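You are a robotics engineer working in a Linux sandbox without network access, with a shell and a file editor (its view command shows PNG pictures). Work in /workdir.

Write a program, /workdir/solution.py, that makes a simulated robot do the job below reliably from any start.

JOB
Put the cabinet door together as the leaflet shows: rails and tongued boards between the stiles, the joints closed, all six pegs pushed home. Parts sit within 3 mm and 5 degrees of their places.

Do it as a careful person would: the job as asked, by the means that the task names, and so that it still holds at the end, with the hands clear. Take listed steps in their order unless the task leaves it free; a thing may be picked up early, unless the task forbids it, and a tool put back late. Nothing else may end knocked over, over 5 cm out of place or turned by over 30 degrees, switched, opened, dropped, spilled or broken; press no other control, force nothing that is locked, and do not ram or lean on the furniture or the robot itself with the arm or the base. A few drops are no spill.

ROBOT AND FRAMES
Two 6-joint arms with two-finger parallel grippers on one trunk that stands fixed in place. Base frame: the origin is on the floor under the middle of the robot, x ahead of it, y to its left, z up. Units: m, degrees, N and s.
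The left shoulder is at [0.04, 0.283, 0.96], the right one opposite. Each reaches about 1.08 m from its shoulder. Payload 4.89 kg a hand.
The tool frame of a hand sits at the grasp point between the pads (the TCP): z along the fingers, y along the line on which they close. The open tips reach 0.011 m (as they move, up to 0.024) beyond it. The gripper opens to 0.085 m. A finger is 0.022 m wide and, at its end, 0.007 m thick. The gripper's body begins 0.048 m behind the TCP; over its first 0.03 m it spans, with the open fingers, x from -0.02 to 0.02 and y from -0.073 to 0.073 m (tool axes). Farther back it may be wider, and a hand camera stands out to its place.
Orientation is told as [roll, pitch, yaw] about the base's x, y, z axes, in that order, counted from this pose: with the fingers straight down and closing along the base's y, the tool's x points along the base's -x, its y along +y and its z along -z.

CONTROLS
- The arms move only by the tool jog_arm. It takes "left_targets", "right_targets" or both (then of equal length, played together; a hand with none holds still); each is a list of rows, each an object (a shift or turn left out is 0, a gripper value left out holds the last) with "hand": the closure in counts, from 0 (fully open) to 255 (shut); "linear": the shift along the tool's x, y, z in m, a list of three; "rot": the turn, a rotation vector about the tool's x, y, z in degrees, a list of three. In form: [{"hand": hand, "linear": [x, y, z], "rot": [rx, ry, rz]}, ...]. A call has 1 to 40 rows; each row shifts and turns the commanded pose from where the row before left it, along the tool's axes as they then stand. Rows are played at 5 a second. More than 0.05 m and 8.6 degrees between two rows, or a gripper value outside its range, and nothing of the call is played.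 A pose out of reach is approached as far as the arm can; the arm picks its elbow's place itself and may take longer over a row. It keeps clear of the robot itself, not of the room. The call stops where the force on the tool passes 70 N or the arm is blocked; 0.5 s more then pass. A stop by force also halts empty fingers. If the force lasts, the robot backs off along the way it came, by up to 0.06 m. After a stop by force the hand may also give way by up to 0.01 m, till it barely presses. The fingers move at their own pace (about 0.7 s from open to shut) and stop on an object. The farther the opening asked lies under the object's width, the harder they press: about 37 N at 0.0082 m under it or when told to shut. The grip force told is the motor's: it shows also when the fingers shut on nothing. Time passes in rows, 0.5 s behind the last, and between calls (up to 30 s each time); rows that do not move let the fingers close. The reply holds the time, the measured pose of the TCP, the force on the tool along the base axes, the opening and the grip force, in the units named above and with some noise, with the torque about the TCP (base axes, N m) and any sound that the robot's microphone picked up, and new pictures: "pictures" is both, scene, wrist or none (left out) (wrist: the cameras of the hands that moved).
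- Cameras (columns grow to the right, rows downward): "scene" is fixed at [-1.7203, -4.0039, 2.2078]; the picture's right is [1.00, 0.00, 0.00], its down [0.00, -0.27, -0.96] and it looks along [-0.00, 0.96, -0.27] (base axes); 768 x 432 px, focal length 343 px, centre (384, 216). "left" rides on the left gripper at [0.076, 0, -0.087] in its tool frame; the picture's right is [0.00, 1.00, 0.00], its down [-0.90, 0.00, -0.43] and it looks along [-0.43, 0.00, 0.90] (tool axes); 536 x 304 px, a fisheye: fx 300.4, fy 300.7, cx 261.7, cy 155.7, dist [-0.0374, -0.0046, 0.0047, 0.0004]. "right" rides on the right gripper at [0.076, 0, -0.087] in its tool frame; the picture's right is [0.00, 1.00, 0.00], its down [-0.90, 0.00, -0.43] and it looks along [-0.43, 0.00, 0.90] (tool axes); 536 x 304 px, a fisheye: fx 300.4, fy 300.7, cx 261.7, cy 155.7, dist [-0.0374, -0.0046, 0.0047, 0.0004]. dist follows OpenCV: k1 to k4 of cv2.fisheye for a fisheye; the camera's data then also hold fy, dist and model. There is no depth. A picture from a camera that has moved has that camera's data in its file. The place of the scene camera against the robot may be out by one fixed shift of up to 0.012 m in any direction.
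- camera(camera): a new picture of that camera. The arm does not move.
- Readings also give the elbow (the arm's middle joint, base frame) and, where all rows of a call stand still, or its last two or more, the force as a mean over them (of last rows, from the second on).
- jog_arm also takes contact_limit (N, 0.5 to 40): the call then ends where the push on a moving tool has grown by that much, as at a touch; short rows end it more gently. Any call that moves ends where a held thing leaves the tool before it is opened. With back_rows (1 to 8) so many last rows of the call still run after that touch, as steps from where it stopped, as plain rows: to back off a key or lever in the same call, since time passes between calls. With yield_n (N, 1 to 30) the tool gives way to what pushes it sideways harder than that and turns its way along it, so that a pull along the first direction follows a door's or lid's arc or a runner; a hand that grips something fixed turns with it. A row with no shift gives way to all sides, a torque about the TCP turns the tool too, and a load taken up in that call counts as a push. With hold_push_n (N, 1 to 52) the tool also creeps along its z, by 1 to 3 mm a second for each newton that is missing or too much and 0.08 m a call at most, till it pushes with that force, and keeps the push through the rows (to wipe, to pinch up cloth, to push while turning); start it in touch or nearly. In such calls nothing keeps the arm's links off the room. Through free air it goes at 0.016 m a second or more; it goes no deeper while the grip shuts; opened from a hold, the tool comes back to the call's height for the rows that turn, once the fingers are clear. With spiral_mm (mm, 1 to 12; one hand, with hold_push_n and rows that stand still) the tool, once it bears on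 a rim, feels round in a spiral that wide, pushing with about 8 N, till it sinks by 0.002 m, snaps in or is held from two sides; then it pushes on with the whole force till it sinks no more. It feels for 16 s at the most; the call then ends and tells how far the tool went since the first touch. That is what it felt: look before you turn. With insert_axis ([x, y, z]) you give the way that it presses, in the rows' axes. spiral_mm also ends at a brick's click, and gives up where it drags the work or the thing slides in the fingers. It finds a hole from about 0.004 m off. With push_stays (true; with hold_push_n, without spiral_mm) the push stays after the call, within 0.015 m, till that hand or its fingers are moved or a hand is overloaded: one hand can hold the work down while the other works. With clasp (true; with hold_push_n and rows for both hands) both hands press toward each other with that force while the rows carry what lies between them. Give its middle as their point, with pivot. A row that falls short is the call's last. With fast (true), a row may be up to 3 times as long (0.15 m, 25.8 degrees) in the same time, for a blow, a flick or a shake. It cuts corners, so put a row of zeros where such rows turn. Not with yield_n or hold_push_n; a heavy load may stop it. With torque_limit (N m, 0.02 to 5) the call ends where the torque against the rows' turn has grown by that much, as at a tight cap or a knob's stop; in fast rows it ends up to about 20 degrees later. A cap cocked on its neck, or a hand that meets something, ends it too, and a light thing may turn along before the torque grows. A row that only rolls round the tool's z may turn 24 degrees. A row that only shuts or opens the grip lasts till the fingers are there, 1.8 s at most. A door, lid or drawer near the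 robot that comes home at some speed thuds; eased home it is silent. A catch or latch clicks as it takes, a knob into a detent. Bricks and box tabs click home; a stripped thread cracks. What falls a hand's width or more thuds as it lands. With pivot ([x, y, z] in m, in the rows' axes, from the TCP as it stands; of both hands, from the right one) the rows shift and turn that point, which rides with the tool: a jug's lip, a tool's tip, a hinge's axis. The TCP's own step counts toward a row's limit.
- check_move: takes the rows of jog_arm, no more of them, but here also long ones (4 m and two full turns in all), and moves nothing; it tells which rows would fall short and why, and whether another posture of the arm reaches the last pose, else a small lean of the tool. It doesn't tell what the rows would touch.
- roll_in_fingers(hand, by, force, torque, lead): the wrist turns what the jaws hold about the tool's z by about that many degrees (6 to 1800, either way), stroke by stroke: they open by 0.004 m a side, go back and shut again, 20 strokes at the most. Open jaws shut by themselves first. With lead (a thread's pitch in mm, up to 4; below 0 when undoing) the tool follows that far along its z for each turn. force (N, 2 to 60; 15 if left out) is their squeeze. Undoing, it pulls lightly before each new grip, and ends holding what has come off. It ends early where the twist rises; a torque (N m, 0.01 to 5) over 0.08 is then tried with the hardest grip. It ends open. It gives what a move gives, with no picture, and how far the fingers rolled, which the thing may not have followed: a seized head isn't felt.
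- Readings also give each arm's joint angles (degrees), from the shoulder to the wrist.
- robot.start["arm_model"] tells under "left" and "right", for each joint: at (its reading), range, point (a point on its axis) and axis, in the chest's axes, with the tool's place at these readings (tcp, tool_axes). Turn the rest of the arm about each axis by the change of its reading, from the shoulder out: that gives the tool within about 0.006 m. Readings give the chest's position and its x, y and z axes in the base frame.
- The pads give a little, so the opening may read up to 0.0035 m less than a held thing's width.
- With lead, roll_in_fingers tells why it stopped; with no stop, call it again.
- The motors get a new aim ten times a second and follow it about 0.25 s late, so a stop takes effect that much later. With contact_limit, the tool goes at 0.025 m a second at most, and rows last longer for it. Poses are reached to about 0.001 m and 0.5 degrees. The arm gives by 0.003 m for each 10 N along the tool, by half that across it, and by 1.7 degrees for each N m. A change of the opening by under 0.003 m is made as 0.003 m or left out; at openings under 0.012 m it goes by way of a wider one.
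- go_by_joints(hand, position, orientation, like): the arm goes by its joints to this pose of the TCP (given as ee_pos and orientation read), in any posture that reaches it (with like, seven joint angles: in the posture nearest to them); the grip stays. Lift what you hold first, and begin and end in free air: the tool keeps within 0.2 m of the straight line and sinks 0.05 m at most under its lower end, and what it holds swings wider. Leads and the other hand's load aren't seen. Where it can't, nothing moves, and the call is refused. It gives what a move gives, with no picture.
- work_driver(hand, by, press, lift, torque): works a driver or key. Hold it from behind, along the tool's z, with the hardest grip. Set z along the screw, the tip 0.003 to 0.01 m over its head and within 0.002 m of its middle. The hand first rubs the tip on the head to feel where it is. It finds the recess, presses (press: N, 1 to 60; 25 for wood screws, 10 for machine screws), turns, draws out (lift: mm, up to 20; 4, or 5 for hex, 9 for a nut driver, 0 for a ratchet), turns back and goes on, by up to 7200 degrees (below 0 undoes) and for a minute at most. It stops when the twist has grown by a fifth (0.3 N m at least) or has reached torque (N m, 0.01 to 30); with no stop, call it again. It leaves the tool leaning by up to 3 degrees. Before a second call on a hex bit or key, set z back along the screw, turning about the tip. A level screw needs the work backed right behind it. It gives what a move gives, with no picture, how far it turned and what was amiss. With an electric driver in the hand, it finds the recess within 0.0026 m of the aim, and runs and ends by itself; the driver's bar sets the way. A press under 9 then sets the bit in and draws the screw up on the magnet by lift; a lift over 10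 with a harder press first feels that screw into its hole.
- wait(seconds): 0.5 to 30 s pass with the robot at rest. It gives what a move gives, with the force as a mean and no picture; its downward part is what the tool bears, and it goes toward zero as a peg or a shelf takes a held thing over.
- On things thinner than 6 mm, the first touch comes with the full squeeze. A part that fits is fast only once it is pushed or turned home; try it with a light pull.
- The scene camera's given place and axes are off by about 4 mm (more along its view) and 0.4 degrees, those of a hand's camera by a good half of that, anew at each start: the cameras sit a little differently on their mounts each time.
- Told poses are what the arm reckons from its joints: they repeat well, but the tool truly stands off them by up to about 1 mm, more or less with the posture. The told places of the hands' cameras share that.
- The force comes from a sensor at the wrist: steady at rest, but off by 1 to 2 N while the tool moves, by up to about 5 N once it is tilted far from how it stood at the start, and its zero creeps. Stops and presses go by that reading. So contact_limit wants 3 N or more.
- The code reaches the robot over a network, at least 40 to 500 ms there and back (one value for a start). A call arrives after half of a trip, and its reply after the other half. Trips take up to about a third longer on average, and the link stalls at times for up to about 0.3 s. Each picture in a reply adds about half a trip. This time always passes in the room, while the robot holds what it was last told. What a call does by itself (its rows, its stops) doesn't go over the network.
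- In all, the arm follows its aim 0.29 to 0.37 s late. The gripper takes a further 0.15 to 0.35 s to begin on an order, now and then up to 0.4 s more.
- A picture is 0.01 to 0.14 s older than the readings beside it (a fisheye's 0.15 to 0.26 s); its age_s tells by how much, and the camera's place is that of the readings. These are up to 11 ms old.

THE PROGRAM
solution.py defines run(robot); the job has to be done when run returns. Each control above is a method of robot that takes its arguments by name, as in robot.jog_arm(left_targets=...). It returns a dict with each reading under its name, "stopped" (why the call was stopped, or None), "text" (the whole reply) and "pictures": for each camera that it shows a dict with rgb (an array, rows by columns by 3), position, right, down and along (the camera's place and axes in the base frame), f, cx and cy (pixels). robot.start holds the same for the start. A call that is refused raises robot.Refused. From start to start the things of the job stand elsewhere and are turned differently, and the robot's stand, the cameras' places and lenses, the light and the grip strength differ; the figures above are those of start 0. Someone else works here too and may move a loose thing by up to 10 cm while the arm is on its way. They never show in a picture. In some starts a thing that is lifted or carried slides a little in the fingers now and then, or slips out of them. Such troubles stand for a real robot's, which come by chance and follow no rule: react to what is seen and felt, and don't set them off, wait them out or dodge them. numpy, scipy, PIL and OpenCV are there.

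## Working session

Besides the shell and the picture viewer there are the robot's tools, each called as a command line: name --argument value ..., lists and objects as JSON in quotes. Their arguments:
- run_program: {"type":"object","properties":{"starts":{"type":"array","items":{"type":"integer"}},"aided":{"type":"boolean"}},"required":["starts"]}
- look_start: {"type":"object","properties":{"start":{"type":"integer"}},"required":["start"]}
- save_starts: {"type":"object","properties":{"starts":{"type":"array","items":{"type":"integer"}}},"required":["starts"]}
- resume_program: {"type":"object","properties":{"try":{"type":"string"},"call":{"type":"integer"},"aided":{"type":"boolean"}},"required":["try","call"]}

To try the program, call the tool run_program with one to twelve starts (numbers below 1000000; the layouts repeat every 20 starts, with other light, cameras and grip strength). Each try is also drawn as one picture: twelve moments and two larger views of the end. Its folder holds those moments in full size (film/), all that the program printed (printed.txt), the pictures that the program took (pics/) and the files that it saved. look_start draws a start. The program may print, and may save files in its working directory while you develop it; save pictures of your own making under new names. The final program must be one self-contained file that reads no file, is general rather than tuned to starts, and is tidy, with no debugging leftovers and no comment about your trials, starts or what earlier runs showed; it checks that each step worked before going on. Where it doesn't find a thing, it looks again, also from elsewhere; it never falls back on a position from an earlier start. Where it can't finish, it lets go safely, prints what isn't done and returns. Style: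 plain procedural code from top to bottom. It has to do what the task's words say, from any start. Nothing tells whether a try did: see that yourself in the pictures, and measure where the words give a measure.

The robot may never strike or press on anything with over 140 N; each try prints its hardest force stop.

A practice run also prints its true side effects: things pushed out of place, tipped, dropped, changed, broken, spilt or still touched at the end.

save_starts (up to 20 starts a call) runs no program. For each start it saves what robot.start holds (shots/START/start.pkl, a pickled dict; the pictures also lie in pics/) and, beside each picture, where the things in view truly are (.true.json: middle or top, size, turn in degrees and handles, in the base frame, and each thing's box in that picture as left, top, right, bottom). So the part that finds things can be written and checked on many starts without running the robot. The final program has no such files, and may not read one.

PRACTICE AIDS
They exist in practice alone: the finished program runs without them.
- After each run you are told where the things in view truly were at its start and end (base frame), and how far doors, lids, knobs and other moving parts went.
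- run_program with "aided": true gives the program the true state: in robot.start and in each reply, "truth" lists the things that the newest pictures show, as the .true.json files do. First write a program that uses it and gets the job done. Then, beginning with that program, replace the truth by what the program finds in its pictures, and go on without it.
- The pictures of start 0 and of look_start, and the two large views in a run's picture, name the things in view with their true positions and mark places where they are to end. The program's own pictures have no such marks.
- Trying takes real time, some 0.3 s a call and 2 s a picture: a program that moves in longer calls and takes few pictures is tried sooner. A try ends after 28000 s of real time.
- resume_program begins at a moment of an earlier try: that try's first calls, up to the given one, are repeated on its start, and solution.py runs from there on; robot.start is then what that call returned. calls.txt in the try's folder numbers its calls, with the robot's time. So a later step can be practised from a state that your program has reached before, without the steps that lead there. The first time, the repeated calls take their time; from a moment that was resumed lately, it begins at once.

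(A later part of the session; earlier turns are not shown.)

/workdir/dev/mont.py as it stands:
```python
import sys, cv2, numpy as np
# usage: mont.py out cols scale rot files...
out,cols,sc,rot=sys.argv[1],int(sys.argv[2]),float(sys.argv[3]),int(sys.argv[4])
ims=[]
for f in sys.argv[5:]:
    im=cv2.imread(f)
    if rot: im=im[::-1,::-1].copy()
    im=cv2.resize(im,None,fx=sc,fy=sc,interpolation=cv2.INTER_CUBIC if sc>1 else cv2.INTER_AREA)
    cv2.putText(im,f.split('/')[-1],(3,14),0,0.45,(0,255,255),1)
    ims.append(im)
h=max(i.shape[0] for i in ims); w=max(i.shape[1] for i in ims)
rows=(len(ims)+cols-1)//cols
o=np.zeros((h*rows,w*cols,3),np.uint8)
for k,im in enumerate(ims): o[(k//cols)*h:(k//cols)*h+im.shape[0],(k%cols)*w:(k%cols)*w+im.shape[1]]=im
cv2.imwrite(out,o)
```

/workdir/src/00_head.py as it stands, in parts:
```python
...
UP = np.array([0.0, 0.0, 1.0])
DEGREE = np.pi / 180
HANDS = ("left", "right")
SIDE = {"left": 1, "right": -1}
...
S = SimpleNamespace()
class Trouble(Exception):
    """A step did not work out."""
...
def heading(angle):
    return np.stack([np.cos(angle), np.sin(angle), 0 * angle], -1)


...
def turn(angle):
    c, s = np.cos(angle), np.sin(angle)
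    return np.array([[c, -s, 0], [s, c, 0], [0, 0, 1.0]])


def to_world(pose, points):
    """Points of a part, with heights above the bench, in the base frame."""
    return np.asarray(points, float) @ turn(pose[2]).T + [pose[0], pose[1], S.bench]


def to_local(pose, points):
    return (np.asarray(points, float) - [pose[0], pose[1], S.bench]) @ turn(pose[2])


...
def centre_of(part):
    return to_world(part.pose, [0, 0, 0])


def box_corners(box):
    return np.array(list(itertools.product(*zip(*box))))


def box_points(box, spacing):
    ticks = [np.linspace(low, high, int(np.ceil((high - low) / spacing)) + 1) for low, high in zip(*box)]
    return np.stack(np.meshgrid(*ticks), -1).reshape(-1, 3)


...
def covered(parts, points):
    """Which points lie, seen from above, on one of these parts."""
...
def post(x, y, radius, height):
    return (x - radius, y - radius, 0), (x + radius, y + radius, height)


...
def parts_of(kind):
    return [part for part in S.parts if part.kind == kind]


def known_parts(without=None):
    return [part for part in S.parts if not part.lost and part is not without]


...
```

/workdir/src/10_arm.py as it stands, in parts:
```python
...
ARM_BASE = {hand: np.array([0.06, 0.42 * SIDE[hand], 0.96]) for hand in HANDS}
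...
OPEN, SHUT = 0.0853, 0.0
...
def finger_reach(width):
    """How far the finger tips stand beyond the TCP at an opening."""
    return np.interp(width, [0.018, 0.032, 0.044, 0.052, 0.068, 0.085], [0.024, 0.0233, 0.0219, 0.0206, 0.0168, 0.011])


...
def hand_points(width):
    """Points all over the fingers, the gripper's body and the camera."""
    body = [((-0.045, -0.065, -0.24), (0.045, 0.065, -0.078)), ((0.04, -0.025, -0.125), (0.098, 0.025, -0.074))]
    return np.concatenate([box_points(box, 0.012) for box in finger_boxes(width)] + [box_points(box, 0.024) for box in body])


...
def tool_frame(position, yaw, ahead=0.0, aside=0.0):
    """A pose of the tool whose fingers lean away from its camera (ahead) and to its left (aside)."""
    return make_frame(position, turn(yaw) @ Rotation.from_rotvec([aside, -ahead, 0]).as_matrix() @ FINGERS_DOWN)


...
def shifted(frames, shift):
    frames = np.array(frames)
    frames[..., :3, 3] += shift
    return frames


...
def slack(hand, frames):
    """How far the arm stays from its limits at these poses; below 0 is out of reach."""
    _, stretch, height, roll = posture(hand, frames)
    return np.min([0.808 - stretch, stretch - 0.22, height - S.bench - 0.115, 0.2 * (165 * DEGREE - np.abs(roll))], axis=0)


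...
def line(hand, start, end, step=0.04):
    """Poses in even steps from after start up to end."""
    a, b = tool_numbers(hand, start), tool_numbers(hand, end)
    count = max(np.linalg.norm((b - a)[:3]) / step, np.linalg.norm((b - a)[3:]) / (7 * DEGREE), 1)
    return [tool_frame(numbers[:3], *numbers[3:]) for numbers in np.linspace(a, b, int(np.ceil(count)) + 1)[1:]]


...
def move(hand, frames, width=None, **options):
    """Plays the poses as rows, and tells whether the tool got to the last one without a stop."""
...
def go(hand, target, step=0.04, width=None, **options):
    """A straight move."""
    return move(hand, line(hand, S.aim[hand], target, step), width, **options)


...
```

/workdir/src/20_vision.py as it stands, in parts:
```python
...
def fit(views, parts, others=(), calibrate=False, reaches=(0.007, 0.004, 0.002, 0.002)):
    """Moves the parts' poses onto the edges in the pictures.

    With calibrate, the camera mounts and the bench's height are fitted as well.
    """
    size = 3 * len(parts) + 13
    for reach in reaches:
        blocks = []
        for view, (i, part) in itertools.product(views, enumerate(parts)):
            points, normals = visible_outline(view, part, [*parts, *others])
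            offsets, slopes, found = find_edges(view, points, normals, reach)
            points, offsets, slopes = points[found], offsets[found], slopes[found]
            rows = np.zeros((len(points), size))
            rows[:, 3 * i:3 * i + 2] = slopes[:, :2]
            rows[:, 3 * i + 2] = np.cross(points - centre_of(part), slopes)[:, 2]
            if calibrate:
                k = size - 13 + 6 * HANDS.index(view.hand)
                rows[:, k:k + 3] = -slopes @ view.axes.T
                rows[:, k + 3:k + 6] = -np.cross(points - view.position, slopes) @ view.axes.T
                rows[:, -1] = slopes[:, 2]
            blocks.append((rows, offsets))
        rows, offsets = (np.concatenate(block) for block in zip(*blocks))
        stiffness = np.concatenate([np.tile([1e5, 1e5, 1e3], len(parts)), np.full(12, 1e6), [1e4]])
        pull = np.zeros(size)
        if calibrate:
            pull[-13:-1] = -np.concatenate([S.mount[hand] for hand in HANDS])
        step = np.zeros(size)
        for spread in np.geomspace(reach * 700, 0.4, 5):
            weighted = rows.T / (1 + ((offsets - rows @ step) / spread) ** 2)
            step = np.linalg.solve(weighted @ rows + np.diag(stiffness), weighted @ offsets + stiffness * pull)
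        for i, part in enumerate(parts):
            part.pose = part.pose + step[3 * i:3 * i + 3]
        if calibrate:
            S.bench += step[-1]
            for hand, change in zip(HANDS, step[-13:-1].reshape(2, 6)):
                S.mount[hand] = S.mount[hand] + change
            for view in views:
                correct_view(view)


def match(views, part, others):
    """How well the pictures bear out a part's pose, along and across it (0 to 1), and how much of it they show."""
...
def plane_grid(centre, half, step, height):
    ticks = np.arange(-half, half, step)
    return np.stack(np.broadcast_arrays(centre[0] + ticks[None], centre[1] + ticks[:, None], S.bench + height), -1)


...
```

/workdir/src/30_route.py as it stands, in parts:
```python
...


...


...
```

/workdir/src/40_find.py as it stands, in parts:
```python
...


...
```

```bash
        slope = np.array(np.gradient(cv2.GaussianBlur(image, (0, 0), 0.8))[::-1])
        slopes += weight * slope / np.sqrt((slope ** 2).sum(0) + 0.06 ** 2)
        total += weight
    slopes = [cv2.GaussianBlur(slope / (total + 1e-9), (0, 0), 0.7) for slope in slopes]
    half, lopsided = int(size / step) + 4, abs(part.points[:, 1].mean()) > 0.005
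    score, best_yaw = np.full(total.shape, -1, np.float32), np.zeros(total.shape)
    for yaw in np.arange(0, np.pi * (1 + lopsided), 0.006 / size):
        cells = np.round(part.points @ turn(yaw).T / step).astype(int) + half
        likeness = 0
        for axis, slope in enumerate(slopes):
            kernel = np.zeros((2 * half + 1, 2 * half + 1), np.float32)
            np.add.at(kernel, (cells[:, 1], cells[:, 0]), -(part.normals @ turn(yaw).T)[:, axis] / len(cells))
            likeness = likeness + cv2.filter2D(slope, -1, kernel, borderType=cv2.BORDER_CONSTANT)
        best_yaw[likeness > score] = yaw
        score = np.maximum(score, likeness)
    score[(np.linalg.norm(grid[..., :2] - centre[:2], axis=-1) > radius) | covered(known_parts(part), grid)] = -1
    poses = []
    while len(poses) < count and score.max() > 0.15:
        cell = np.unravel_index(score.argmax(), score.shape)
        poses.append(np.array([*grid[cell][:2], best_yaw[cell]]))
        score[np.linalg.norm(grid[..., :2] - grid[cell][:2], axis=-1) < 0.02] = -1
    return poses


E
cat > src/30_route.py <<'E'
# ---------------------------------------------------------------- ways through the air

MAP_CORNER, MAP_SHAPE, TALL = np.array([-0.6, -1.4]), (2200, 2800), 255


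def map_cells(points):
    """The cells, a millimetre wide, of the maps of the room."""
    cells = np.clip((points[..., :2] - MAP_CORNER) * 1000, 0, np.array(MAP_SHAPE) - 1).astype(np.int32)
    return cells[..., 0], cells[..., 1]


def paint(room, pose, box, value):
    x, y = map_cells(to_world(pose, box_corners(box)))
    cv2.fillConvexPoly(room, cv2.convexHull(np.stack([y, x], -1)), value)


def height_map(without=None):
    """How high (mm) the things stand on the bench."""
    heights = S.obstacles.copy()
    boxes = [(box, part.pose) for part in S.parts if part is not without for box in part.boxes]
    for box, pose in sorted(boxes, key=lambda entry: entry[0][1][2]):
        paint(heights, pose, box, round(box[1][2] * 1000))
    return heights


def clearance(frames, points, heights):
    """How far the lowest of these points of the tool stays above the things on the bench."""
    world = transform(frames, points)
    return (world[..., 2] - S.bench - heights[map_cells(world)] / 1000).min(-1)


def route(hand, start, end, points, heights, gap=0.025):
    """Poses that lead up, across with a gap over all things, and down; None if there is no such way.

    Where the straight way is barred, the tool makes its turn nearer to its arm.
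    """
    middle = (start[:3, 3] + end[:3, 3]) / 2
    inward = [S.hub - middle] + [(home(hand)[:3, 3] - middle) * share for share in (0.3, 0.6)]
    detours = [[make_frame(middle + way * [1, 1, 0], frame[:3, :3]) for frame in (start, end)] for way in inward]
    for detour in [[]] + detours:
        corners = [start, *detour, end]
        across = np.array([start] + [f for a, b in zip(corners, corners[1:]) for f in line(hand, a, b, 0.015)])
        level = (across[:, 2, 3] - clearance(across, points, heights)).max() + gap
        corners = [start] + [shifted(frame, max(level - frame[2, 3], 0) * UP) for frame in corners] + [end]
        frames = []
        for a, b in zip(corners, corners[1:]):
            if not np.allclose(a, b):
                frames += line(hand, a, b) + [b]
        frames.append(end)
        if level < S.bench + 0.2 and slack(hand, np.array(frames)).min() > min(slack(hand, start), 0) - 0.004:
            return frames
    return None


def home(hand):
    """Where a hand waits, out of the other's way."""
    return tool_frame([*(ARM_BASE[hand] + 0.48 * heading(S.ahead))[:2], S.bench + 0.26], S.ahead)


def travel(hand, target, width=OPEN, alone=True):
    """Takes an empty hand through the air; first the other one goes home, unless both work together."""
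    if alone:
        park(OTHER[hand])
    frames = route(hand, S.aim[hand], target, hand_points(OPEN), height_map())
    if frames is None or not move(hand, frames + [target], width):
        raise Trouble(f"the {hand} hand did not get through")
    refine_aim(hand)


def park(hand):
    if np.linalg.norm((S.aim[hand] - home(hand))[:3, 3]) > 0.03:
        travel(hand, home(hand), alone=False)


E
cat > src/40_find.py <<'E'
# ---------------------------------------------------------------- finding the parts

CLEAR_SIGHT = np.array([-np.sin(15 * DEGREE), 0, np.cos(15 * DEGREE)])
GOOD_MATCH = 0.6


def take_view(hand):
    picture = S.robot.camera(camera=hand)["pictures"][hand]
    return make_view(picture, hand, tool_pose(hand), opening(hand))


def viewpoint(point, height, hands=HANDS, swivel=0.0, least_lean=0):
    """The hand and the most upright pose from which a camera at this height has a clear sight of a point."""
    heights = height_map()
    hands = sorted(hands, key=lambda hand: np.linalg.norm(point - ARM_BASE[hand]))
    for lean, hand in itertools.product(np.arange(least_lean, 45, 8) * DEGREE, hands):
        frame = leaning_frame(S.ahead + swivel, lean, bearing(point - ARM_BASE[hand]))
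        ray = frame[:3, :3] @ CLEAR_SIGHT
        frame[:3, 3] = point + ray * height / ray[2] - frame[:3, :3] @ CAMERA
        if slack(hand, frame) > 0.01 and clearance(frame, hand_points(OPEN), heights) > 0.02:
            return hand, frame
    return None


def views_of(point, height, **how):
    """A view of a point on the bench as a list, which is empty where no arm gets there."""
    found = viewpoint(point, height, **how)
    if not found:
        return []
    travel(*found)
    return [take_view(found[0])]


def plausible(views, part):
    """Whether the part could lie at its pose, and a stile has or lacks the knob there as it should."""
    if covered(known_parts(part), to_world(part.pose, part.points - 0.008 * part.normals)).mean() > 0.3:
        return False
    if not part.kind.endswith("stile"):
        return True
    shades = shade(views, part, [KNOB, (-KNOB[0], -KNOB[1], KNOB[2])])
    return shades[0] < 0.6 if part.kind == "knobbed stile" else np.all(shades > 0.6)


def search(views, centre, radius, least=GOOD_MATCH):
    """Looks for all lost parts in these views, the long ones first."""
    for kind in SIZE:
        lost = [part for part in parts_of(kind) if part.lost]
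        if not lost:
            continue
        finds = []
        for pose, flip in itertools.product(likely_poses(views, lost[0], centre, radius, len(lost) + 4),
                                            (0, np.pi) if kind.endswith("stile") else (0,)):
            trial = Part(kind, pose + [0, 0, flip], lost[0].boxes, lost[0].points, lost[0].normals)
            fit(views, [trial], known_parts())
            share, shown = match(views, trial, known_parts())
            if share > least and shown > 0.5:
                finds.append((share, trial))
        for _, trial in sorted(finds, key=lambda find: -find[0]):
            if lost and plausible(views, trial):
                part = min(lost, key=lambda p: np.linalg.norm(p.pose[:2] - trial.pose[:2]))
                part.pose, part.lost = trial.pose, False
                lost.remove(part)


def update(views, focus=None):
    """Refits the parts that these views show well. Those that are not where they were count as lost."""
    for part in sorted(known_parts(), key=lambda p: p is not focus):
        before, least = part.pose, 0.12 if part is focus else 0.35
        if max(len(visible_outline(view, part, known_parts())[0]) for view in views) > least * len(part.points):
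            fit(views, [part], known_parts(part))
            share, shown = match(views, part, known_parts())
            if share < GOOD_MATCH:
                part.pose, part.lost = before, shown > 0.5 or part is focus
        elif part is focus:
            part.lost = True


def survey_spots():
    """Points that cover the bench in front of the robot, each with the lean to begin from."""
    across = (0.36, 0.10, -0.16, -0.42)
    spots = [(depth, side, lean) for i, side in enumerate(across) for depth, lean in ((0.68, -12), (0.96, 8))[::(-1) ** i]]
    return [(to_world([0, 0, S.ahead], [depth, side, 0]), lean) for depth, side, lean in spots]


def find_lost():
    """Looks again for the lost parts: where they last lay, then from other sides, then all over the bench."""
    for swivel, height in ((0, 0.32), (50 * DEGREE, 0.28), (-50 * DEGREE, 0.36)):
        for part in S.parts:
            views = views_of(centre_of(part), height, swivel=swivel) if part.lost else []
            if views:
                update(views)
                search(views, centre_of(part), 0.2)
    if any(part.lost for part in S.parts):
        views = [view for spot, lean in survey_spots() for view in views_of(spot, 0.4, least_lean=lean)]
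        update(views)
        search(views, to_world([0, 0, S.ahead], [0.82, 0, 0]), 0.65)
    for part in S.parts:
        if part.lost:
            raise Trouble(f"a {part.kind} is not to be found")


def find_edge(views):
    """The bench's near edge: the bearing of its inward normal, and its distance from the robot."""
    corners = np.concatenate([corners_of(part) for part in known_parts()])
    step, middle = 0.003, corners.mean(0)
    grid = plane_grid(middle, 0.6, step, 0)
    colours, best = mosaic(views, grid), (0, S.ahead, (corners @ heading(S.ahead)).min())
    for ahead in S.ahead + np.arange(-25, 25, 0.5) * DEGREE:
        inward, along = heading(ahead), heading(ahead + np.pi / 2)
        depths = (corners @ inward).min() + np.arange(-0.18, 0.006, step)
        points = depths[:, None, None] * inward + (middle @ along + np.arange(-0.35, 0.35, 0.01))[:, None] * along
        rows = np.stack([sample(colours[..., c], (points - grid[0, 0])[..., :2] / step) for c in range(3)], -1)
        contrast = np.median(np.nan_to_num(np.linalg.norm(rows[2:] - rows[:-2], axis=-1)), axis=1)
        best = max(best, (contrast.max(), ahead, depths[contrast.argmax() + 1]))
    return best[1:]


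def map_bench(views):
    """Notes where parts may be laid down, and where the leaflet and other strange things stand."""
    S.ahead, S.edge = find_edge(views)
    origin = [0, 0, S.ahead]
    corners = to_local(origin, np.concatenate([corners_of(part) for part in known_parts()]))
    low, high = corners.min(0), corners.max(0)
    S.off_bench = np.ones(MAP_SHAPE, np.uint8)
    paint(S.off_bench, origin, ((S.edge - 0.005, low[1] - 0.02, 0), (high[0] + 0.06, high[1] + 0.02, 0)), 0)
    step = 0.005
    grid = plane_grid(to_world(origin, (low + high) / 2), 0.7, step, 0)
    light = np.nan_to_num(mosaic(views, grid)[..., 1:].mean(-1))
    kit = cv2.dilate(covered(known_parts(), grid).astype(np.uint8), np.ones((11, 11), np.uint8)) > 0
    usual = np.median(light[(S.off_bench[map_cells(grid)] == 0) & ~kit])
    bright = ((light > usual + 0.45) & ~kit & (to_local(origin, grid)[..., 0] > S.edge + 0.05)).astype(np.uint8)
    bright = cv2.morphologyEx(bright, cv2.MORPH_CLOSE, np.ones((9, 9), np.uint8))
    bright = cv2.morphologyEx(bright, cv2.MORPH_OPEN, np.ones((5, 5), np.uint8))
    S.obstacles[map_cells(grid[bright > 0])] = TALL
    S.obstacles = cv2.dilate(S.obstacles, np.ones((11, 11), np.uint8))


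def survey():
    """Finds the parts and the bench, and measures how the cameras sit on the hands."""
    views = [view for spot, lean in survey_spots() for view in views_of(spot, 0.4, least_lean=lean)]
    middle = to_world([0, 0, S.ahead], [0.82, 0, 0])
    search(views, middle, 0.65, least=0.1)
    if not known_parts():
        raise Trouble("no part of the door is in sight")
    fit(views, known_parts(), calibrate=True, reaches=(0.007, 0.005, 0.004, 0.003, 0.002))
    for part in known_parts():
        part.lost = part.kind.endswith("stile") or match(views, part, known_parts())[0] < GOOD_MATCH
    search(views, middle, 0.65)
    find_lost()
    map_bench(views)
    for hand in HANDS:
        part = min(S.parts, key=lambda p: np.linalg.norm(centre_of(p) - ARM_BASE[hand]) + 0.3 * (p.kind != "knobbed stile"))
        for swivel, height in ((85, 0.21), (0, 0.19), (-85, 0.21)):
            views += views_of(centre_of(part), height, hands=[hand], swivel=swivel * DEGREE)
    fit(views, S.parts, calibrate=True, reaches=(0.004, 0.003, 0.002, 0.002))


E
cat > src/90_run.py <<'E'
def begin(robot):
    S.robot, S.reading = robot, robot.start
    S.bench, S.mount = 0.74, {hand: np.zeros(6) for hand in HANDS}
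    S.aim, S.doubt = {}, {}
    for hand in HANDS:
        reset_aim(hand)
    S.ahead = bearing(S.aim["left"][:3, 3] + S.aim["right"][:3, 3])
    S.hub = 0.6 * heading(S.ahead)
    S.obstacles = np.zeros(MAP_SHAPE, np.uint8)
    S.parts = [new_part(kind, (0, 0, 0)) for kind in SIZE for _ in range(COUNT[kind])]
    for part in S.parts:
        part.lost = True
    S.door = parts_of("plain stile")[0]


def run(robot):
    begin(robot)
    survey()
E
cat > dev/wrap.py <<'E'


# ======== dev wrapper ========
import pickle as _pk, traceback as _tb, sys as _sys, time as _time, zlib as _z, base64 as _b64
np.set_printoptions(precision=4, suppress=True, linewidth=220)
_LOG = open("log.txt", "w")
_N = [0]
def _log(*a):
    print(*a, file=_LOG); _LOG.flush()
def _stack():
    f, names = _sys._getframe(2), []
    while f:
        if f.f_code.co_filename == _stack.__code__.co_filename and not f.f_code.co_name.startswith(("_", "<")) and f.f_code.co_name not in ("run", "move", "go", "call"):
            names.append(f.f_code.co_name)
        f = f.f_back
    return ">".join(names[::-1][-4:])
_KIND = {'plain door stile':'plain stile','knobbed door stile':'knobbed stile','door rail':'rail','tongued board':'board','peg block':'peg block'}
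_TRUTH = []
def _things(r):
    t = r.get("truth")
    return (t["things"] if isinstance(t, dict) else t) or []
def _terr(part):
    c = [t for t in _TRUTH if _KIND.get(t["name"]) == part.kind]
    if not c: return None
    t = min(c, key=lambda t: np.linalg.norm(part.pose[:2] - t["centre"][:2]))
    yaw = np.radians(t["yaw"] + {'plain stile':180,'rail':90,'board':90}.get(part.kind, 0))
    e = relative([*t["centre"][:2], yaw], part.pose)
    return [round(e[0]*1000,1), round(e[1]*1000,1), round(np.degrees(wrap(e[2], 2*np.pi if 'stile' in part.kind else np.pi)),1)]
class _Proxy:
    def __init__(s, r): s.r = r; s.start = r.start; s.Refused = r.Refused
    def __getattr__(s, name):
        def call(**k):
            _N[0] += 1
            opts = {a: b for a, b in k.items() if not a.endswith("_targets")}
            try:
                r = getattr(s.r, name)(**k)
            except s.r.Refused as e:
                _log(_N[0], _stack(), name, "REFUSED", e); raise
            if name == "camera":
                _TRUTH[:] = _things(r)
                _log(_N[0], _stack(), "camera", k["camera"])
                return r
            hs = [a[:-8] for a in k if a.endswith("_targets")] or [k.get("hand", "left")]
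            notes = [l[:230] for l in r["text"].split("\n") if l.strip() and not l.startswith(("time", "left_", "right_", "chest", "right joints", "left joints", "head"))]
            h = hs[0]; o = OTHER[h]
            if h + "_ee_pos" in r:
                _log(_N[0], f"t={r['time']:.0f}", _stack(), h[0].upper(), len(k.get(h + "_targets", [])), opts or "", r[h + "_ee_pos"], r[h + "_orientation"], "F", r[h + "_contact_force"], "w", r[h + "_gripper_width"],
                     ("oF", r[o + "_contact_force"]) if np.linalg.norm(r[o + "_contact_force"]) > 4 else "", notes or "")
            else:
                _log(_N[0], _stack(), name, notes)
            return r
        return call
_match0 = match
def match(views, part, others):
    out = _match0(views, part, others)
    if _sys._getframe(1).f_code.co_name != "search" or out[0] > 0.4:
        _log("     match", _sys._getframe(1).f_code.co_name, part.kind, np.round([part.pose[0], part.pose[1], np.degrees(wrap(part.pose[2]))], 4).tolist(), "%.2f %.2f" % out, _terr(part) or "")
    return out
_init0 = Trouble.__init__
def _tinit(s, *a):
    _log("  !! TROUBLE", _stack(), *a); _init0(s, *a)
Trouble.__init__ = _tinit
def _save(name):
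    d = {k: v for k, v in vars(S).items() if k not in ("robot",)}
    d["reading"] = {k: v for k, v in S.reading.items() if k not in ("pictures", "truth")}
    ids = {}
    def enc(v):
        if isinstance(v, Part): return ("__part__", ids.setdefault(id(v), len(ids)), dict(vars(v)))
        if type(v) is list: return [enc(x) for x in v]
        return v
    open(f"state_{_N[0]:04d}_{name}.bin", "wb").write(_z.compress(_pk.dumps({k: enc(v) for k, v in d.items()})))
    _log("== saved", name, _N[0])
def _load(robot, blob, n):
    made = {}
    def dec(v):
        if type(v) is tuple and len(v) == 3 and type(v[0]) is str and v[0] == "__part__": return made.setdefault(v[1], Part(**v[2]))
        if type(v) is list: return [dec(x) for x in v]
        return v
    for k, v in _pk.loads(_z.decompress(_b64.b64decode(blob))).items(): setattr(S, k, dec(v))
    S.robot = robot; _N[0] = n
_run0 = run
def run(robot):
    t = _time.time()
    try:
        (_main if "_main" in globals() else _run0)(_Proxy(robot))
    except Exception:
        _log(_tb.format_exc()); print(_tb.format_exc()[-600:])
    print("calls", _N[0], "real", round(_time.time() - t))
E
cat > dev/build.py <<'E'
import sys,glob,base64,re
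# build.py final | dev [experiment.py] [state.bin]
src=''.join(open(f).read() for f in sorted(glob.glob('/workdir/src/*.py')))
if sys.argv[1]!='final':
    src+=open('/workdir/dev/wrap.py').read()
    for a in sys.argv[2:]:
        if a.endswith('.py'): src+='\n'+open(a).read()
        else: src+=f"\n_BLOB={base64.b64encode(open(a,'rb').read())!r}\n_AT={int(re.search(r'state_([0-9]+)',a).group(1))}\n"
compile(src,'solution.py','exec')
open('/workdir/solution.py','w').write(src)
print(len(src.splitlines()),'lines')
E
cat > dev/e_survey.py <<'E'
_views=[]
_mv0=make_view
def make_view(picture,hand,frame,width):
    _views.append((picture,hand,frame,width,list(_TRUTH)))
    return _mv0(picture,hand,frame,width)
def _main(robot):
    try:
        begin(robot); a0=S.ahead; survey(); _save("survey")
        _TRUTH[:]=[t for v in _views for t in v[4]]
        print(np.round([np.degrees(a0),np.degrees(S.ahead),S.edge,S.bench],4),[_terr(p) for p in S.parts])
    finally:
        _pk.dump(_views,open("views.pkl","wb"))
E
python3 dev/build.py dev dev/e_survey.py
```

```text
918 lines
```

run_program --starts '[0,18]' --aided true

```text
start 0: the program ran to its end; ended at 85 s after 32 calls; force stops 0; side effects: none; picture: runs/010_start0/film.png
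truly, at the start (base frame, m): plain door stile middle [0.88, -0.103, 0.751], turned 120.0 degrees; knobbed door stile middle [0.683, -0.067, 0.764], turned -87.0 degrees; door rail middle [0.935, 0.172, 0.751], turned -89.0 degrees; door rail middle [0.847, 0.244, 0.751], turned -92.0 degrees; door rail middle [0.83, 0.314, 0.751], turned -92.0 degrees; tongued board middle [0.742, -0.325, 0.749], turned -89.0 degrees; tongued board middle [0.753, -0.444, 0.749], turned -91.0 degrees; tongued board middle [0.912, -0.329, 0.749], turned -94.0 degrees; tongued board middle [0.938, -0.42, 0.749], turned -88.0 degrees; door peg middle [0.671, 0.358, 0.768], turned -87.0 degrees; door peg middle [0.673, 0.32, 0.768], turned -87.0 degrees; door peg middle [0.674, 0.282, 0.768], turned -87.0 degrees; door peg middle [0.676, 0.244, 0.768], turned -87.0 degrees; door peg middle [0.678, 0.207, 0.768], turned -87.0 degrees; door peg middle [0.68, 0.169, 0.768], turned -87.0 degrees; peg block middle [0.675, 0.263, 0.75], turned -87.0 degrees
truly, at the end (base frame, m): plain door stile middle [0.88, -0.103, 0.751], turned 120.0 degrees; knobbed door stile middle [0.683, -0.067, 0.764], turned -87.0 degrees; door rail middle [0.935, 0.172, 0.751], turned -89.0 degrees; tongued board middle [0.742, -0.325, 0.749], turned -89.0 degrees; tongued board middle [0.753, -0.444, 0.749], turned -91.0 degrees; tongued board middle [0.912, -0.329, 0.749], turned -94.0 degrees; tongued board middle [0.938, -0.42, 0.749], turned -88.0 degrees; peg block middle [0.675, 0.263, 0.75], turned -87.0 degrees
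[3.6588 0.1588 0.6153 0.739 ] [[np.float64(-0.2), np.float64(1.4), np.float64(0.4)], [np.float64(-1.8), np.float64(1.2), np.float64(0.3)], [np.float64(-1.8), np.float64(1.1), np.float64(-0.3)], [np.float64(0.1), np.float64(0.8), np.float64(-0.3)], [np.float64(0.9), np.float64(1.0), np.float64(-0.1)], [np.float64(1.4), np.float64(1.5), np.float64(-0.3)], [np.float64(0.7), np.float64(1.4), np.float64(-0.1)], [np.float64(0.6), np.float64(0.8), np.float64(0.1)], [np.float64(0.8), np.float64(1.1), np.float64(-0.3)], [np.float64(-0.0), np.float64(1.0), np.float64(0.5)]]
calls 32 real 61

start 18: the program ran to its end; ended at 72 s after 30 calls; force stops 0; side effects: none; picture: runs/010_start18/film.png
truly, at the start (base frame, m): plain door stile middle [0.729, 0.521, 0.751], turned -32.0 degrees; knobbed door stile middle [0.648, 0.359, 0.764], turned 114.0 degrees; door rail middle [0.559, 0.658, 0.751], turned -44.0 degrees; door rail middle [0.501, 0.711, 0.751], turned -52.0 degrees; door rail middle [0.478, 0.829, 0.751], turned -47.0 degrees; tongued board middle [0.839, 0.215, 0.749], turned -43.0 degrees; tongued board middle [0.884, 0.142, 0.749], turned -34.0 degrees; tongued board middle [1.086, 0.35, 0.749], turned -23.0 degrees; door peg middle [0.337, 0.675, 0.768], turned -60.0 degrees; door peg middle [0.356, 0.642, 0.768], turned -60.0 degrees; door peg middle [0.375, 0.609, 0.768], turned -60.0 degrees; door peg middle [0.394, 0.576, 0.768], turned -60.0 degrees; door peg middle [0.414, 0.543, 0.768], turned -60.0 degrees; door peg middle [0.433, 0.511, 0.768], turned -60.0 degrees; peg block middle [0.385, 0.593, 0.75], turned -60.0 degrees
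truly, at the end (base frame, m): plain door stile middle [0.729, 0.521, 0.751], turned -32.0 degrees; knobbed door stile middle [0.648, 0.359, 0.764], turned 114.0 degrees; door rail middle [0.559, 0.658, 0.751], turned -44.0 degrees; door rail middle [0.478, 0.829, 0.751], turned -47.0 degrees; tongued board middle [0.839, 0.215, 0.749], turned -43.0 degrees; tongued board middle [0.884, 0.142, 0.749], turned -34.0 degrees; tongued board middle [0.98, 0.387, 0.749], turned -39.0 degrees; tongued board middle [1.086, 0.35, 0.749], turned -23.0 degrees
[48.0714 45.0714  0.6158  0.7369] [[np.float64(0.2), np.float64(-2.2), np.float64(0.1)], [np.float64(1.1), np.float64(-0.5), np.float64(-0.0)], [np.float64(-1.2), np.float64(-0.1), np.float64(0.5)], [np.float64(0.7), np.float64(1.6), np.float64(0.2)], [np.float64(1.6), np.float64(1.2), np.float64(0.2)], [np.float64(0.7), np.float64(0.9), np.float64(-0.2)], [np.float64(1.9), np.float64(-1.0), np.float64(-0.1)], [np.float64(1.4), np.float64(0.4), np.float64(-0.1)], [np.float64(1.0), np.float64(0.3), np.float64(-0.1)], [np.float64(1.4), np.float64(0.3), np.float64(0.1)]]
calls 30 real 59
```

```bash
cd /workdir && sed -i 's/return \[round(e\[0\]\*1000,1), round(e\[1\]\*1000,1), round(np.degrees(wrap(e\[2\], 2\*np.pi if .stile. in part.kind else np.pi)),1)\]/return "(%.1f %.1f %.1f)" % (e[0]*1000, e[1]*1000, np.degrees(wrap(e[2], 2*np.pi if "stile" in part.kind else np.pi)))/' dev/wrap.py && grep -n '%.1f %.1f' dev/wrap.py | head -2; cut -c1-200 runs/010_start18/log.txt; python3 - <<'E'
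import pickle,zlib,glob,numpy as np
for s in (0,18):
    d=pickle.loads(zlib.decompress(open(glob.glob(f'runs/010_start{s}/state*')[0],'rb').read()))
    print({h:(np.round(m[:3]*1000,1),np.round(np.degrees(m[3:]),2)) for h,m in d['mount'].items()})
E
python3 dev/mont.py dev/m.png 4 0.75 1 $(ls runs/010_start18/pics/*.png | grep -v 000_ | head -16)
```

```text
28:    return "(%.1f %.1f %.1f)" % (e[0]*1000, e[1]*1000, np.degrees(wrap(e[2], 2*np.pi if "stile" in part.kind else np.pi)))
1 t=3 views_of>travel>park>travel R 10  [0.381, -0.063, 1.0006] [-0.1, -0.1, 47.9] F [0.0, 1.1, 0.5] w 0.0851  
2 t=6 survey>views_of>travel L 11  [0.1914, 0.7838, 1.04] [-4.3, 11.1, 47.7] F [1.0, 0.0, 0.9] w 0.0851  ['the left forearm leant on something, up to 5 N']
3 survey>views_of>take_view camera left
4 t=8 survey>views_of>travel L 8  [0.3259, 0.8877, 1.0643] [1.6, -7.6, 48.1] F [0.3, -0.4, 0.1] w 0.0851  ['the left forearm leant on something, up to 13 N']
5 survey>views_of>take_view camera left
6 t=11 survey>views_of>travel L 10  [0.5046, 0.7273, 1.0642] [-1.8, -7.7, 48.3] F [0.4, 0.3, 0.3] w 0.0851  
7 survey>views_of>take_view camera left
8 t=13 survey>views_of>travel L 8  [0.4176, 0.5801, 1.0403] [4.6, 11.3, 48.5] F [0.5, 0.1, -0.1] w 0.0851  
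9 survey>views_of>take_view camera left
10 t=16 survey>views_of>travel L 11  [0.6176, 0.3742, 1.0444] [9.2, 7.8, 48.8] F [0.1, -0.7, 1.0] w 0.0851  
11 survey>views_of>take_view camera left
12 t=19 survey>views_of>travel L 9  [0.6926, 0.5691, 1.0625] [-4.1, -6.6, 48.4] F [1.1, 0.6, 0.3] w 0.0851  
13 survey>views_of>take_view camera left
14 t=22 survey>views_of>travel L 10  [0.884, 0.4063, 1.061] [-5.8, -5.4, 48.2] F [0.1, 0.7, 1.3] w 0.0851  
15 survey>views_of>take_view camera left
16 t=25 survey>views_of>travel L 10  [0.7676, 0.1966, 1.0508] [3.7, 1.9, 48.1] F [0.1, 0.0, 0.6] w 0.0851  
17 survey>views_of>take_view camera left
     match search plain stile [0.7275, 0.5193, 148.0576] 1.00 1.00 [np.float64(0.4), np.float64(2.2), np.float64(0.1)]
     match search plain stile [0.7275, 0.5193, -31.9462] 0.62 1.00 [np.float64(0.4), np.float64(2.2), np.float64(-179.9)]
     match search plain stile [0.6465, 0.357, 114.0004] 0.94 1.00 [np.float64(-16.9), np.float64(182.8), np.float64(-34.0)]
     match search plain stile [0.6465, 0.3571, -65.9825] 0.60 1.00 [np.float64(-16.9), np.float64(182.8), np.float64(146.0)]
     match search knobbed stile [0.6465, 0.357, 114.0021] 0.94 0.97 [np.float64(-1.2), np.float64(2.2), np.float64(0.0)]
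     match search knobbed stile [0.6465, 0.3571, -65.9845] 0.60 1.00 [np.float64(-1.2), np.float64(2.2), np.float64(-180.0)]
     match search peg block [0.3825, 0.591, 120.3886] 0.99 0.96 
     match search rail [0.4985, 0.7093, 38.2264] 0.91 0.99 [np.float64(-3.0), np.float64(0.2), np.float64(0.2)]
     match search rail [0.5568, 0.6558, 46.0092] 0.83 0.98 [np.float64(-3.1), np.float64(0.0), np.float64(0.0)]
     match search rail [0.4759, 0.8273, 43.1936] 0.87 0.99 [np.float64(-2.7), np.float64(0.2), np.float64(0.2)]
     match search board [0.838, 0.2125, 47.1137] 0.99 1.00 [np.float64(-2.5), np.float64(-1.0), np.float64(0.1)]
     match search board [1.0847, 0.3474, 67.1722] 1.00 1.00 [np.float64(-2.8), np.float64(0.2), np.float64(0.2)]
     match search board [0.8831, 0.1397, 55.9405] 1.00 1.00 [np.float64(-2.4), np.float64(-0.5), np.float64(-0.1)]
     match search board [0.9778, 0.3844, 51.2248] 0.97 1.00 [np.float64(-3.4), np.float64(0.0), np.float64(0.2)]
     match survey peg block [0.3839, 0.593, 120.4461] 1.00 0.96 
     match survey rail [0.5001, 0.7116, 38.216] 0.95 0.99 [np.float64(-0.3), np.float64(1.1), np.float64(0.2)]
     match survey rail [0.4777, 0.8298, 43.2113] 0.91 0.99 [np.float64(0.3), np.float64(0.8), np.float64(0.2)]
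     match survey rail [0.5584, 0.6582, 45.9041] 0.92 0.98 [np.float64(-0.3), np.float64(0.6), np.float64(-0.1)]
     match survey board [1.0867, 0.3501, 66.9932] 1.00 1.00 [np.float64(0.4), np.float64(-0.6), np.float64(-0.0)]
     match survey board [0.8842, 0.1422, 55.8892] 1.00 1.00 [np.float64(0.3), np.float64(-0.0), np.float64(-0.1)]
     match survey board [0.8392, 0.215, 46.9984] 1.00 1.00 [np.float64(0.2), np.float64(-0.1), np.float64(-0.0)]
     match survey board [0.9798, 0.387, 51.1394] 0.96 1.00 [np.float64(-0.1), np.float64(0.2), np.float64(0.1)]
     match search plain stile [0.7292, 0.5218, 148.0796] 1.00 1.00 [np.float64(0.3), np.float64(-0.8), np.float64(0.1)]
     match search plain stile [0.7292, 0.5218, -31.9212] 0.62 1.00 [np.float64(0.3), np.float64(-0.8), np.float64(-179.9)]
     match search plain stile [0.6477, 0.3592, 113.9763] 0.96 1.00 [np.float64(-16.8), np.float64(180.3), np.float64(-34.0)]
     match search plain stile [0.6477, 0.3592, -66.0198] 0.61 1.00 [np.float64(-16.7), np.float64(180.3), np.float64(146.0)]
     match search knobbed stile [0.6477, 0.3592, 113.9788] 0.99 0.97 [np.float64(0.3), np.float64(0.2), np.float64(-0.0)]
     match search knobbed stile [0.6477, 0.3592, -66.0201] 0.61 1.00 [np.float64(0.3), np.float64(0.2), np.float64(180.0)]
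18 t=48 survey>views_of>travel L 15  [0.6349, 0.374, 0.8615] [-0.1, 0.0, 129.9] F [0.7, -0.1, -0.5] w 0.0851  
19 survey>views_of>take_view camera left
20 t=52 survey>views_of>travel L 16  [0.6653, 0.3771, 0.8423] [0.1, 0.0, 45.1] F [0.5, -0.3, 1.4] w 0.0851  
21 survey>views_of>take_view camera left
22 t=56 survey>views_of>travel L 16  [0.6628, 0.3463, 0.8619] [0.2, 0.0, -39.9] F [0.1, 0.3, 0.4] w 0.0851  
23 survey>views_of>take_view camera left
24 t=60 views_of>travel>park>travel L 16  [0.3983, 0.76, 0.9979] [0.0, -0.2, 45.2] F [0.2, -0.1, 0.8] w 0.0851  
25 t=64 survey>views_of>travel R 16  [0.613, 0.3423, 0.8688] [-15.7, -3.5, 130.5] F [-0.4, -0.7, 0.0] w 0.0851  
26 survey>views_of>take_view camera right
27 t=68 survey>views_of>travel R 16  [0.6394, 0.344, 0.8655] [2.4, -15.6, 44.8] F [0.1, -0.4, -0.7] w 0.0851  
28 survey>views_of>take_view camera right
29 t=72 survey>views_of>travel R 16  [0.6394, 0.319, 0.8638] [16.1, 0.7, -40.0] F [0.0, 0.4, -0.3] w 0.0851  
30 survey>views_of>take_view camera right
== saved survey 30
{'left': (array([-0.2,  1.2, -1.6]), array([-0.17, -0.22,  0.03])), 'right': (array([ 1.3,  0.8, -2.5]), array([-0.02,  0.08, -0.36]))}
{'left': (array([ 0.6, -0.4,  5. ]), array([-0.38, -0.01,  0.02])), 'right': (array([0.1, 2.3, 2.5]), array([ 0.05,  0.1 , -0.21]))}
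```

View /workdir/dev/m.png

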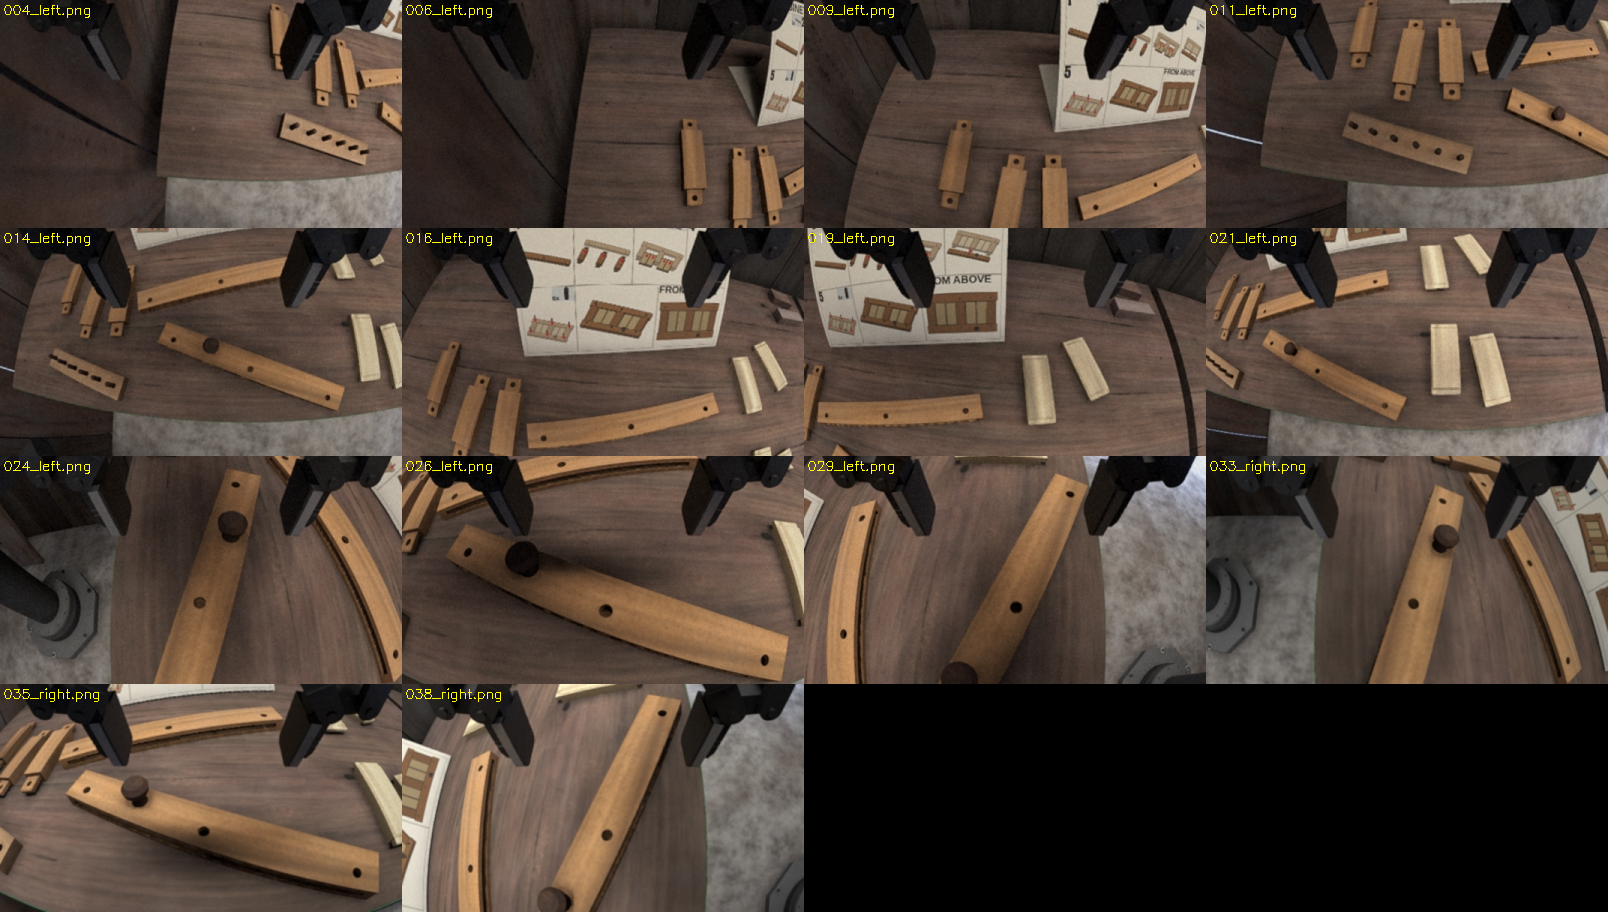

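```bash
cd /workdir && python3 - <<'E'
import re
p='/workdir/src/40_find.py'
s=open(p).read()
a=s.index('def survey_spots'); b=s.index('def find_lost')
s=s[:a]+'''def sweep(sides):
    """Views of the near and the far half of the bench, at these distances to the left of the kit's middle."""
    views = []
    for i, side in enumerate(sides):
        for depth, lean in ((-0.13, -12), (0.14, 8))[::(-1) ** i]:
            views += views_of(S.middle + turn(S.ahead) @ [depth, side, 0], 0.4, least_lean=lean)
    return views


'''+s[b:]
s=s.replace('''        views = [view for spot, lean in survey_spots() for view in views_of(spot, 0.4, least_lean=lean)]
        update(views)
        search(views, to_world([0, 0, S.ahead], [0.82, 0, 0]), 0.65)
''','''        views = sweep((0.3, 0.1, -0.1, -0.3))
        update(views)
        search(views, S.middle, 0.65)
''')
a=s.index('def survey():')
s=s[:a]+'''def feel_bench():
    """Measures the bench's height by touching a free spot with the shut fingers."""
    hand = min(HANDS, key=lambda h: np.linalg.norm(S.middle - ARM_BASE[h]))
    heights = height_map()
    spots = plane_grid(S.middle, 0.2, 0.02, 0).reshape(-1, 3)
    for spot in sorted(spots, key=lambda point: np.linalg.norm(point - S.hub - 0.1 * heading(S.ahead))):
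        frame = tool_frame(spot + finger_reach(SHUT) * UP, S.ahead)
        on_bench = not S.off_bench[map_cells(spot + box_corners(post(0, 0, 0.03, 0)))].any()
        if on_bench and slack(hand, frame) > 0.03 and clearance(frame, hand_points(0.03), heights) > -0.001 < clearance(frame, hand_points(0.01), heights):
            travel(hand, shifted(frame, 0.07 * UP), SHUT)
            if touch_down(hand, frame):
                height = S.aim[hand][2, 3] - finger_reach(SHUT)
                S.bench = height if abs(height - S.bench) < 0.008 else S.bench
            go(hand, shifted(frame, 0.07 * UP))
            return


def survey():
    """Finds the parts and the bench, and measures how the cameras sit on the hands."""
    views = sweep([0.0])
    search(views, S.middle, 0.45, least=0.1)
    stiles = [centre_of(part) for part in known_parts() if part.kind.endswith("stile")]
    if stiles:
        S.ahead, _ = find_edge(views)
        along = heading(S.ahead + np.pi / 2)
        S.middle = 0.82 * heading(S.ahead) + along * (np.mean(stiles, 0) @ along)
    views += sweep([0.26]) + sweep([-0.12, -0.32])
    search(views, S.middle, 0.65, least=0.1)
    if not known_parts():
        raise Trouble("no part of the door is in sight")
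    fit(views, known_parts(), calibrate=True, reaches=(0.007, 0.005, 0.004, 0.003, 0.002))
    for part in known_parts():
        part.lost = part.kind.endswith("stile") or match(views, part, known_parts())[0] < GOOD_MATCH
    search(views, S.middle, 0.65)
    find_lost()
    map_bench(views)
    for hand in HANDS[::-1]:
        for swivel, height in ((85, 0.21), (0, 0.19), (-85, 0.21)):
            views += views_of(centre_of(parts_of("knobbed stile")[0]), height, hands=[hand], swivel=swivel * DEGREE)
    feel_bench()
    fit(views, S.parts, calibrate=True, reaches=(0.004, 0.003, 0.002, 0.002))


'''
s=s.replace("clearance(frame, hand_points(0.03), heights) > -0.001 < clearance(frame, hand_points(0.01), heights):","not covered(S.parts, spot + box_points(post(0, 0, 0.035, 0), 0.01)).any():").replace('''    heights = height_map()
    spots = plane_grid''','''    spots = plane_grid''')
s=s.replace('''    origin = [0, 0, S.ahead]
''','''    origin = [0, 0, S.ahead]
    S.hub = to_world(origin, [S.edge + 0.03, to_local(origin, S.middle)[1], 0])
''')
open(p,'w').write(s)

p='/workdir/src/20_vision.py'
s=open(p).read()
s=s.replace('''    With calibrate, the camera mounts and the bench's height are fitted as well.
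    """
    size = 3 * len(parts) + 13''','''    With calibrate, the errors of the camera mounts are fitted as well.
    """
    size = 3 * len(parts) + 12''').replace("k = size - 13 + 6","k = size - 12 + 6").replace('''                rows[:, -1] = slopes[:, 2]
''','').replace("np.full(12, 1e6), [1e4]])","np.full(12, 1e6)])").replace("pull[-13:-1]","pull[-12:]").replace('''            S.bench += step[-1]
''','').replace("step[-13:-1]","step[-12:]")
open(p,'w').write(s)

p='/workdir/src/30_route.py'
s=open(p).read()
s=s.replace('''    return tool_frame([*(ARM_BASE[hand] + 0.48 * heading(S.ahead))[:2], S.bench + 0.26], S.ahead)''','''    x, y, _ = ARM_BASE[hand] + turn(S.ahead) @ [0.42, -0.05 * SIDE[hand], 0]
    return tool_frame([x, y, S.bench + 0.26], S.ahead)''')
open(p,'w').write(s)

p='/workdir/src/10_arm.py'
s=open(p).read()
s+='''def touch_down(hand, frame):
    """Lowers the tool gently on to what it should meet near this pose, and tells whether it met it."""
    return not move(hand, line(hand, S.aim[hand], shifted(frame, 0.008 * UP), 0.005)
                    + line(hand, shifted(frame, 0.008 * UP), shifted(frame, -0.009 * UP), 0.0012), contact_limit=4)


'''
open(p,'w').write(s)
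p='/workdir/src/90_run.py'
s=open(p).read()
s=s.replace("    S.hub = 0.6 * heading(S.ahead)\n","    S.hub, S.middle = (depth * heading(S.ahead) + S.bench * UP for depth in (0.6, 0.82))\n")
open(p,'w').write(s)
p='/workdir/src/40_find.py'
s=open(p).read()
s=s.replace("S.middle = 0.82 * heading(S.ahead) + along * (np.mean(stiles, 0) @ along)","S.middle = to_world([0, 0, S.ahead], [0.82, np.mean(stiles, 0) @ heading(S.ahead + np.pi / 2), 0])").replace("        along = heading(S.ahead + np.pi / 2)\n        S.middle","        S.middle")
open(p,'w').write(s)
E
sed -i 's/print(np.round(\[np.degrees(a0),np.degrees(S.ahead),S.edge,S.bench\],4),\[_terr(p) for p in S.parts\])/print(np.round([np.degrees(a0),np.degrees(S.ahead),S.edge,S.bench],4)); _log([_terr(p) for p in S.parts])/' dev/e_survey.py; python3 dev/build.py dev dev/e_survey.py
```

```text
947 lines
```

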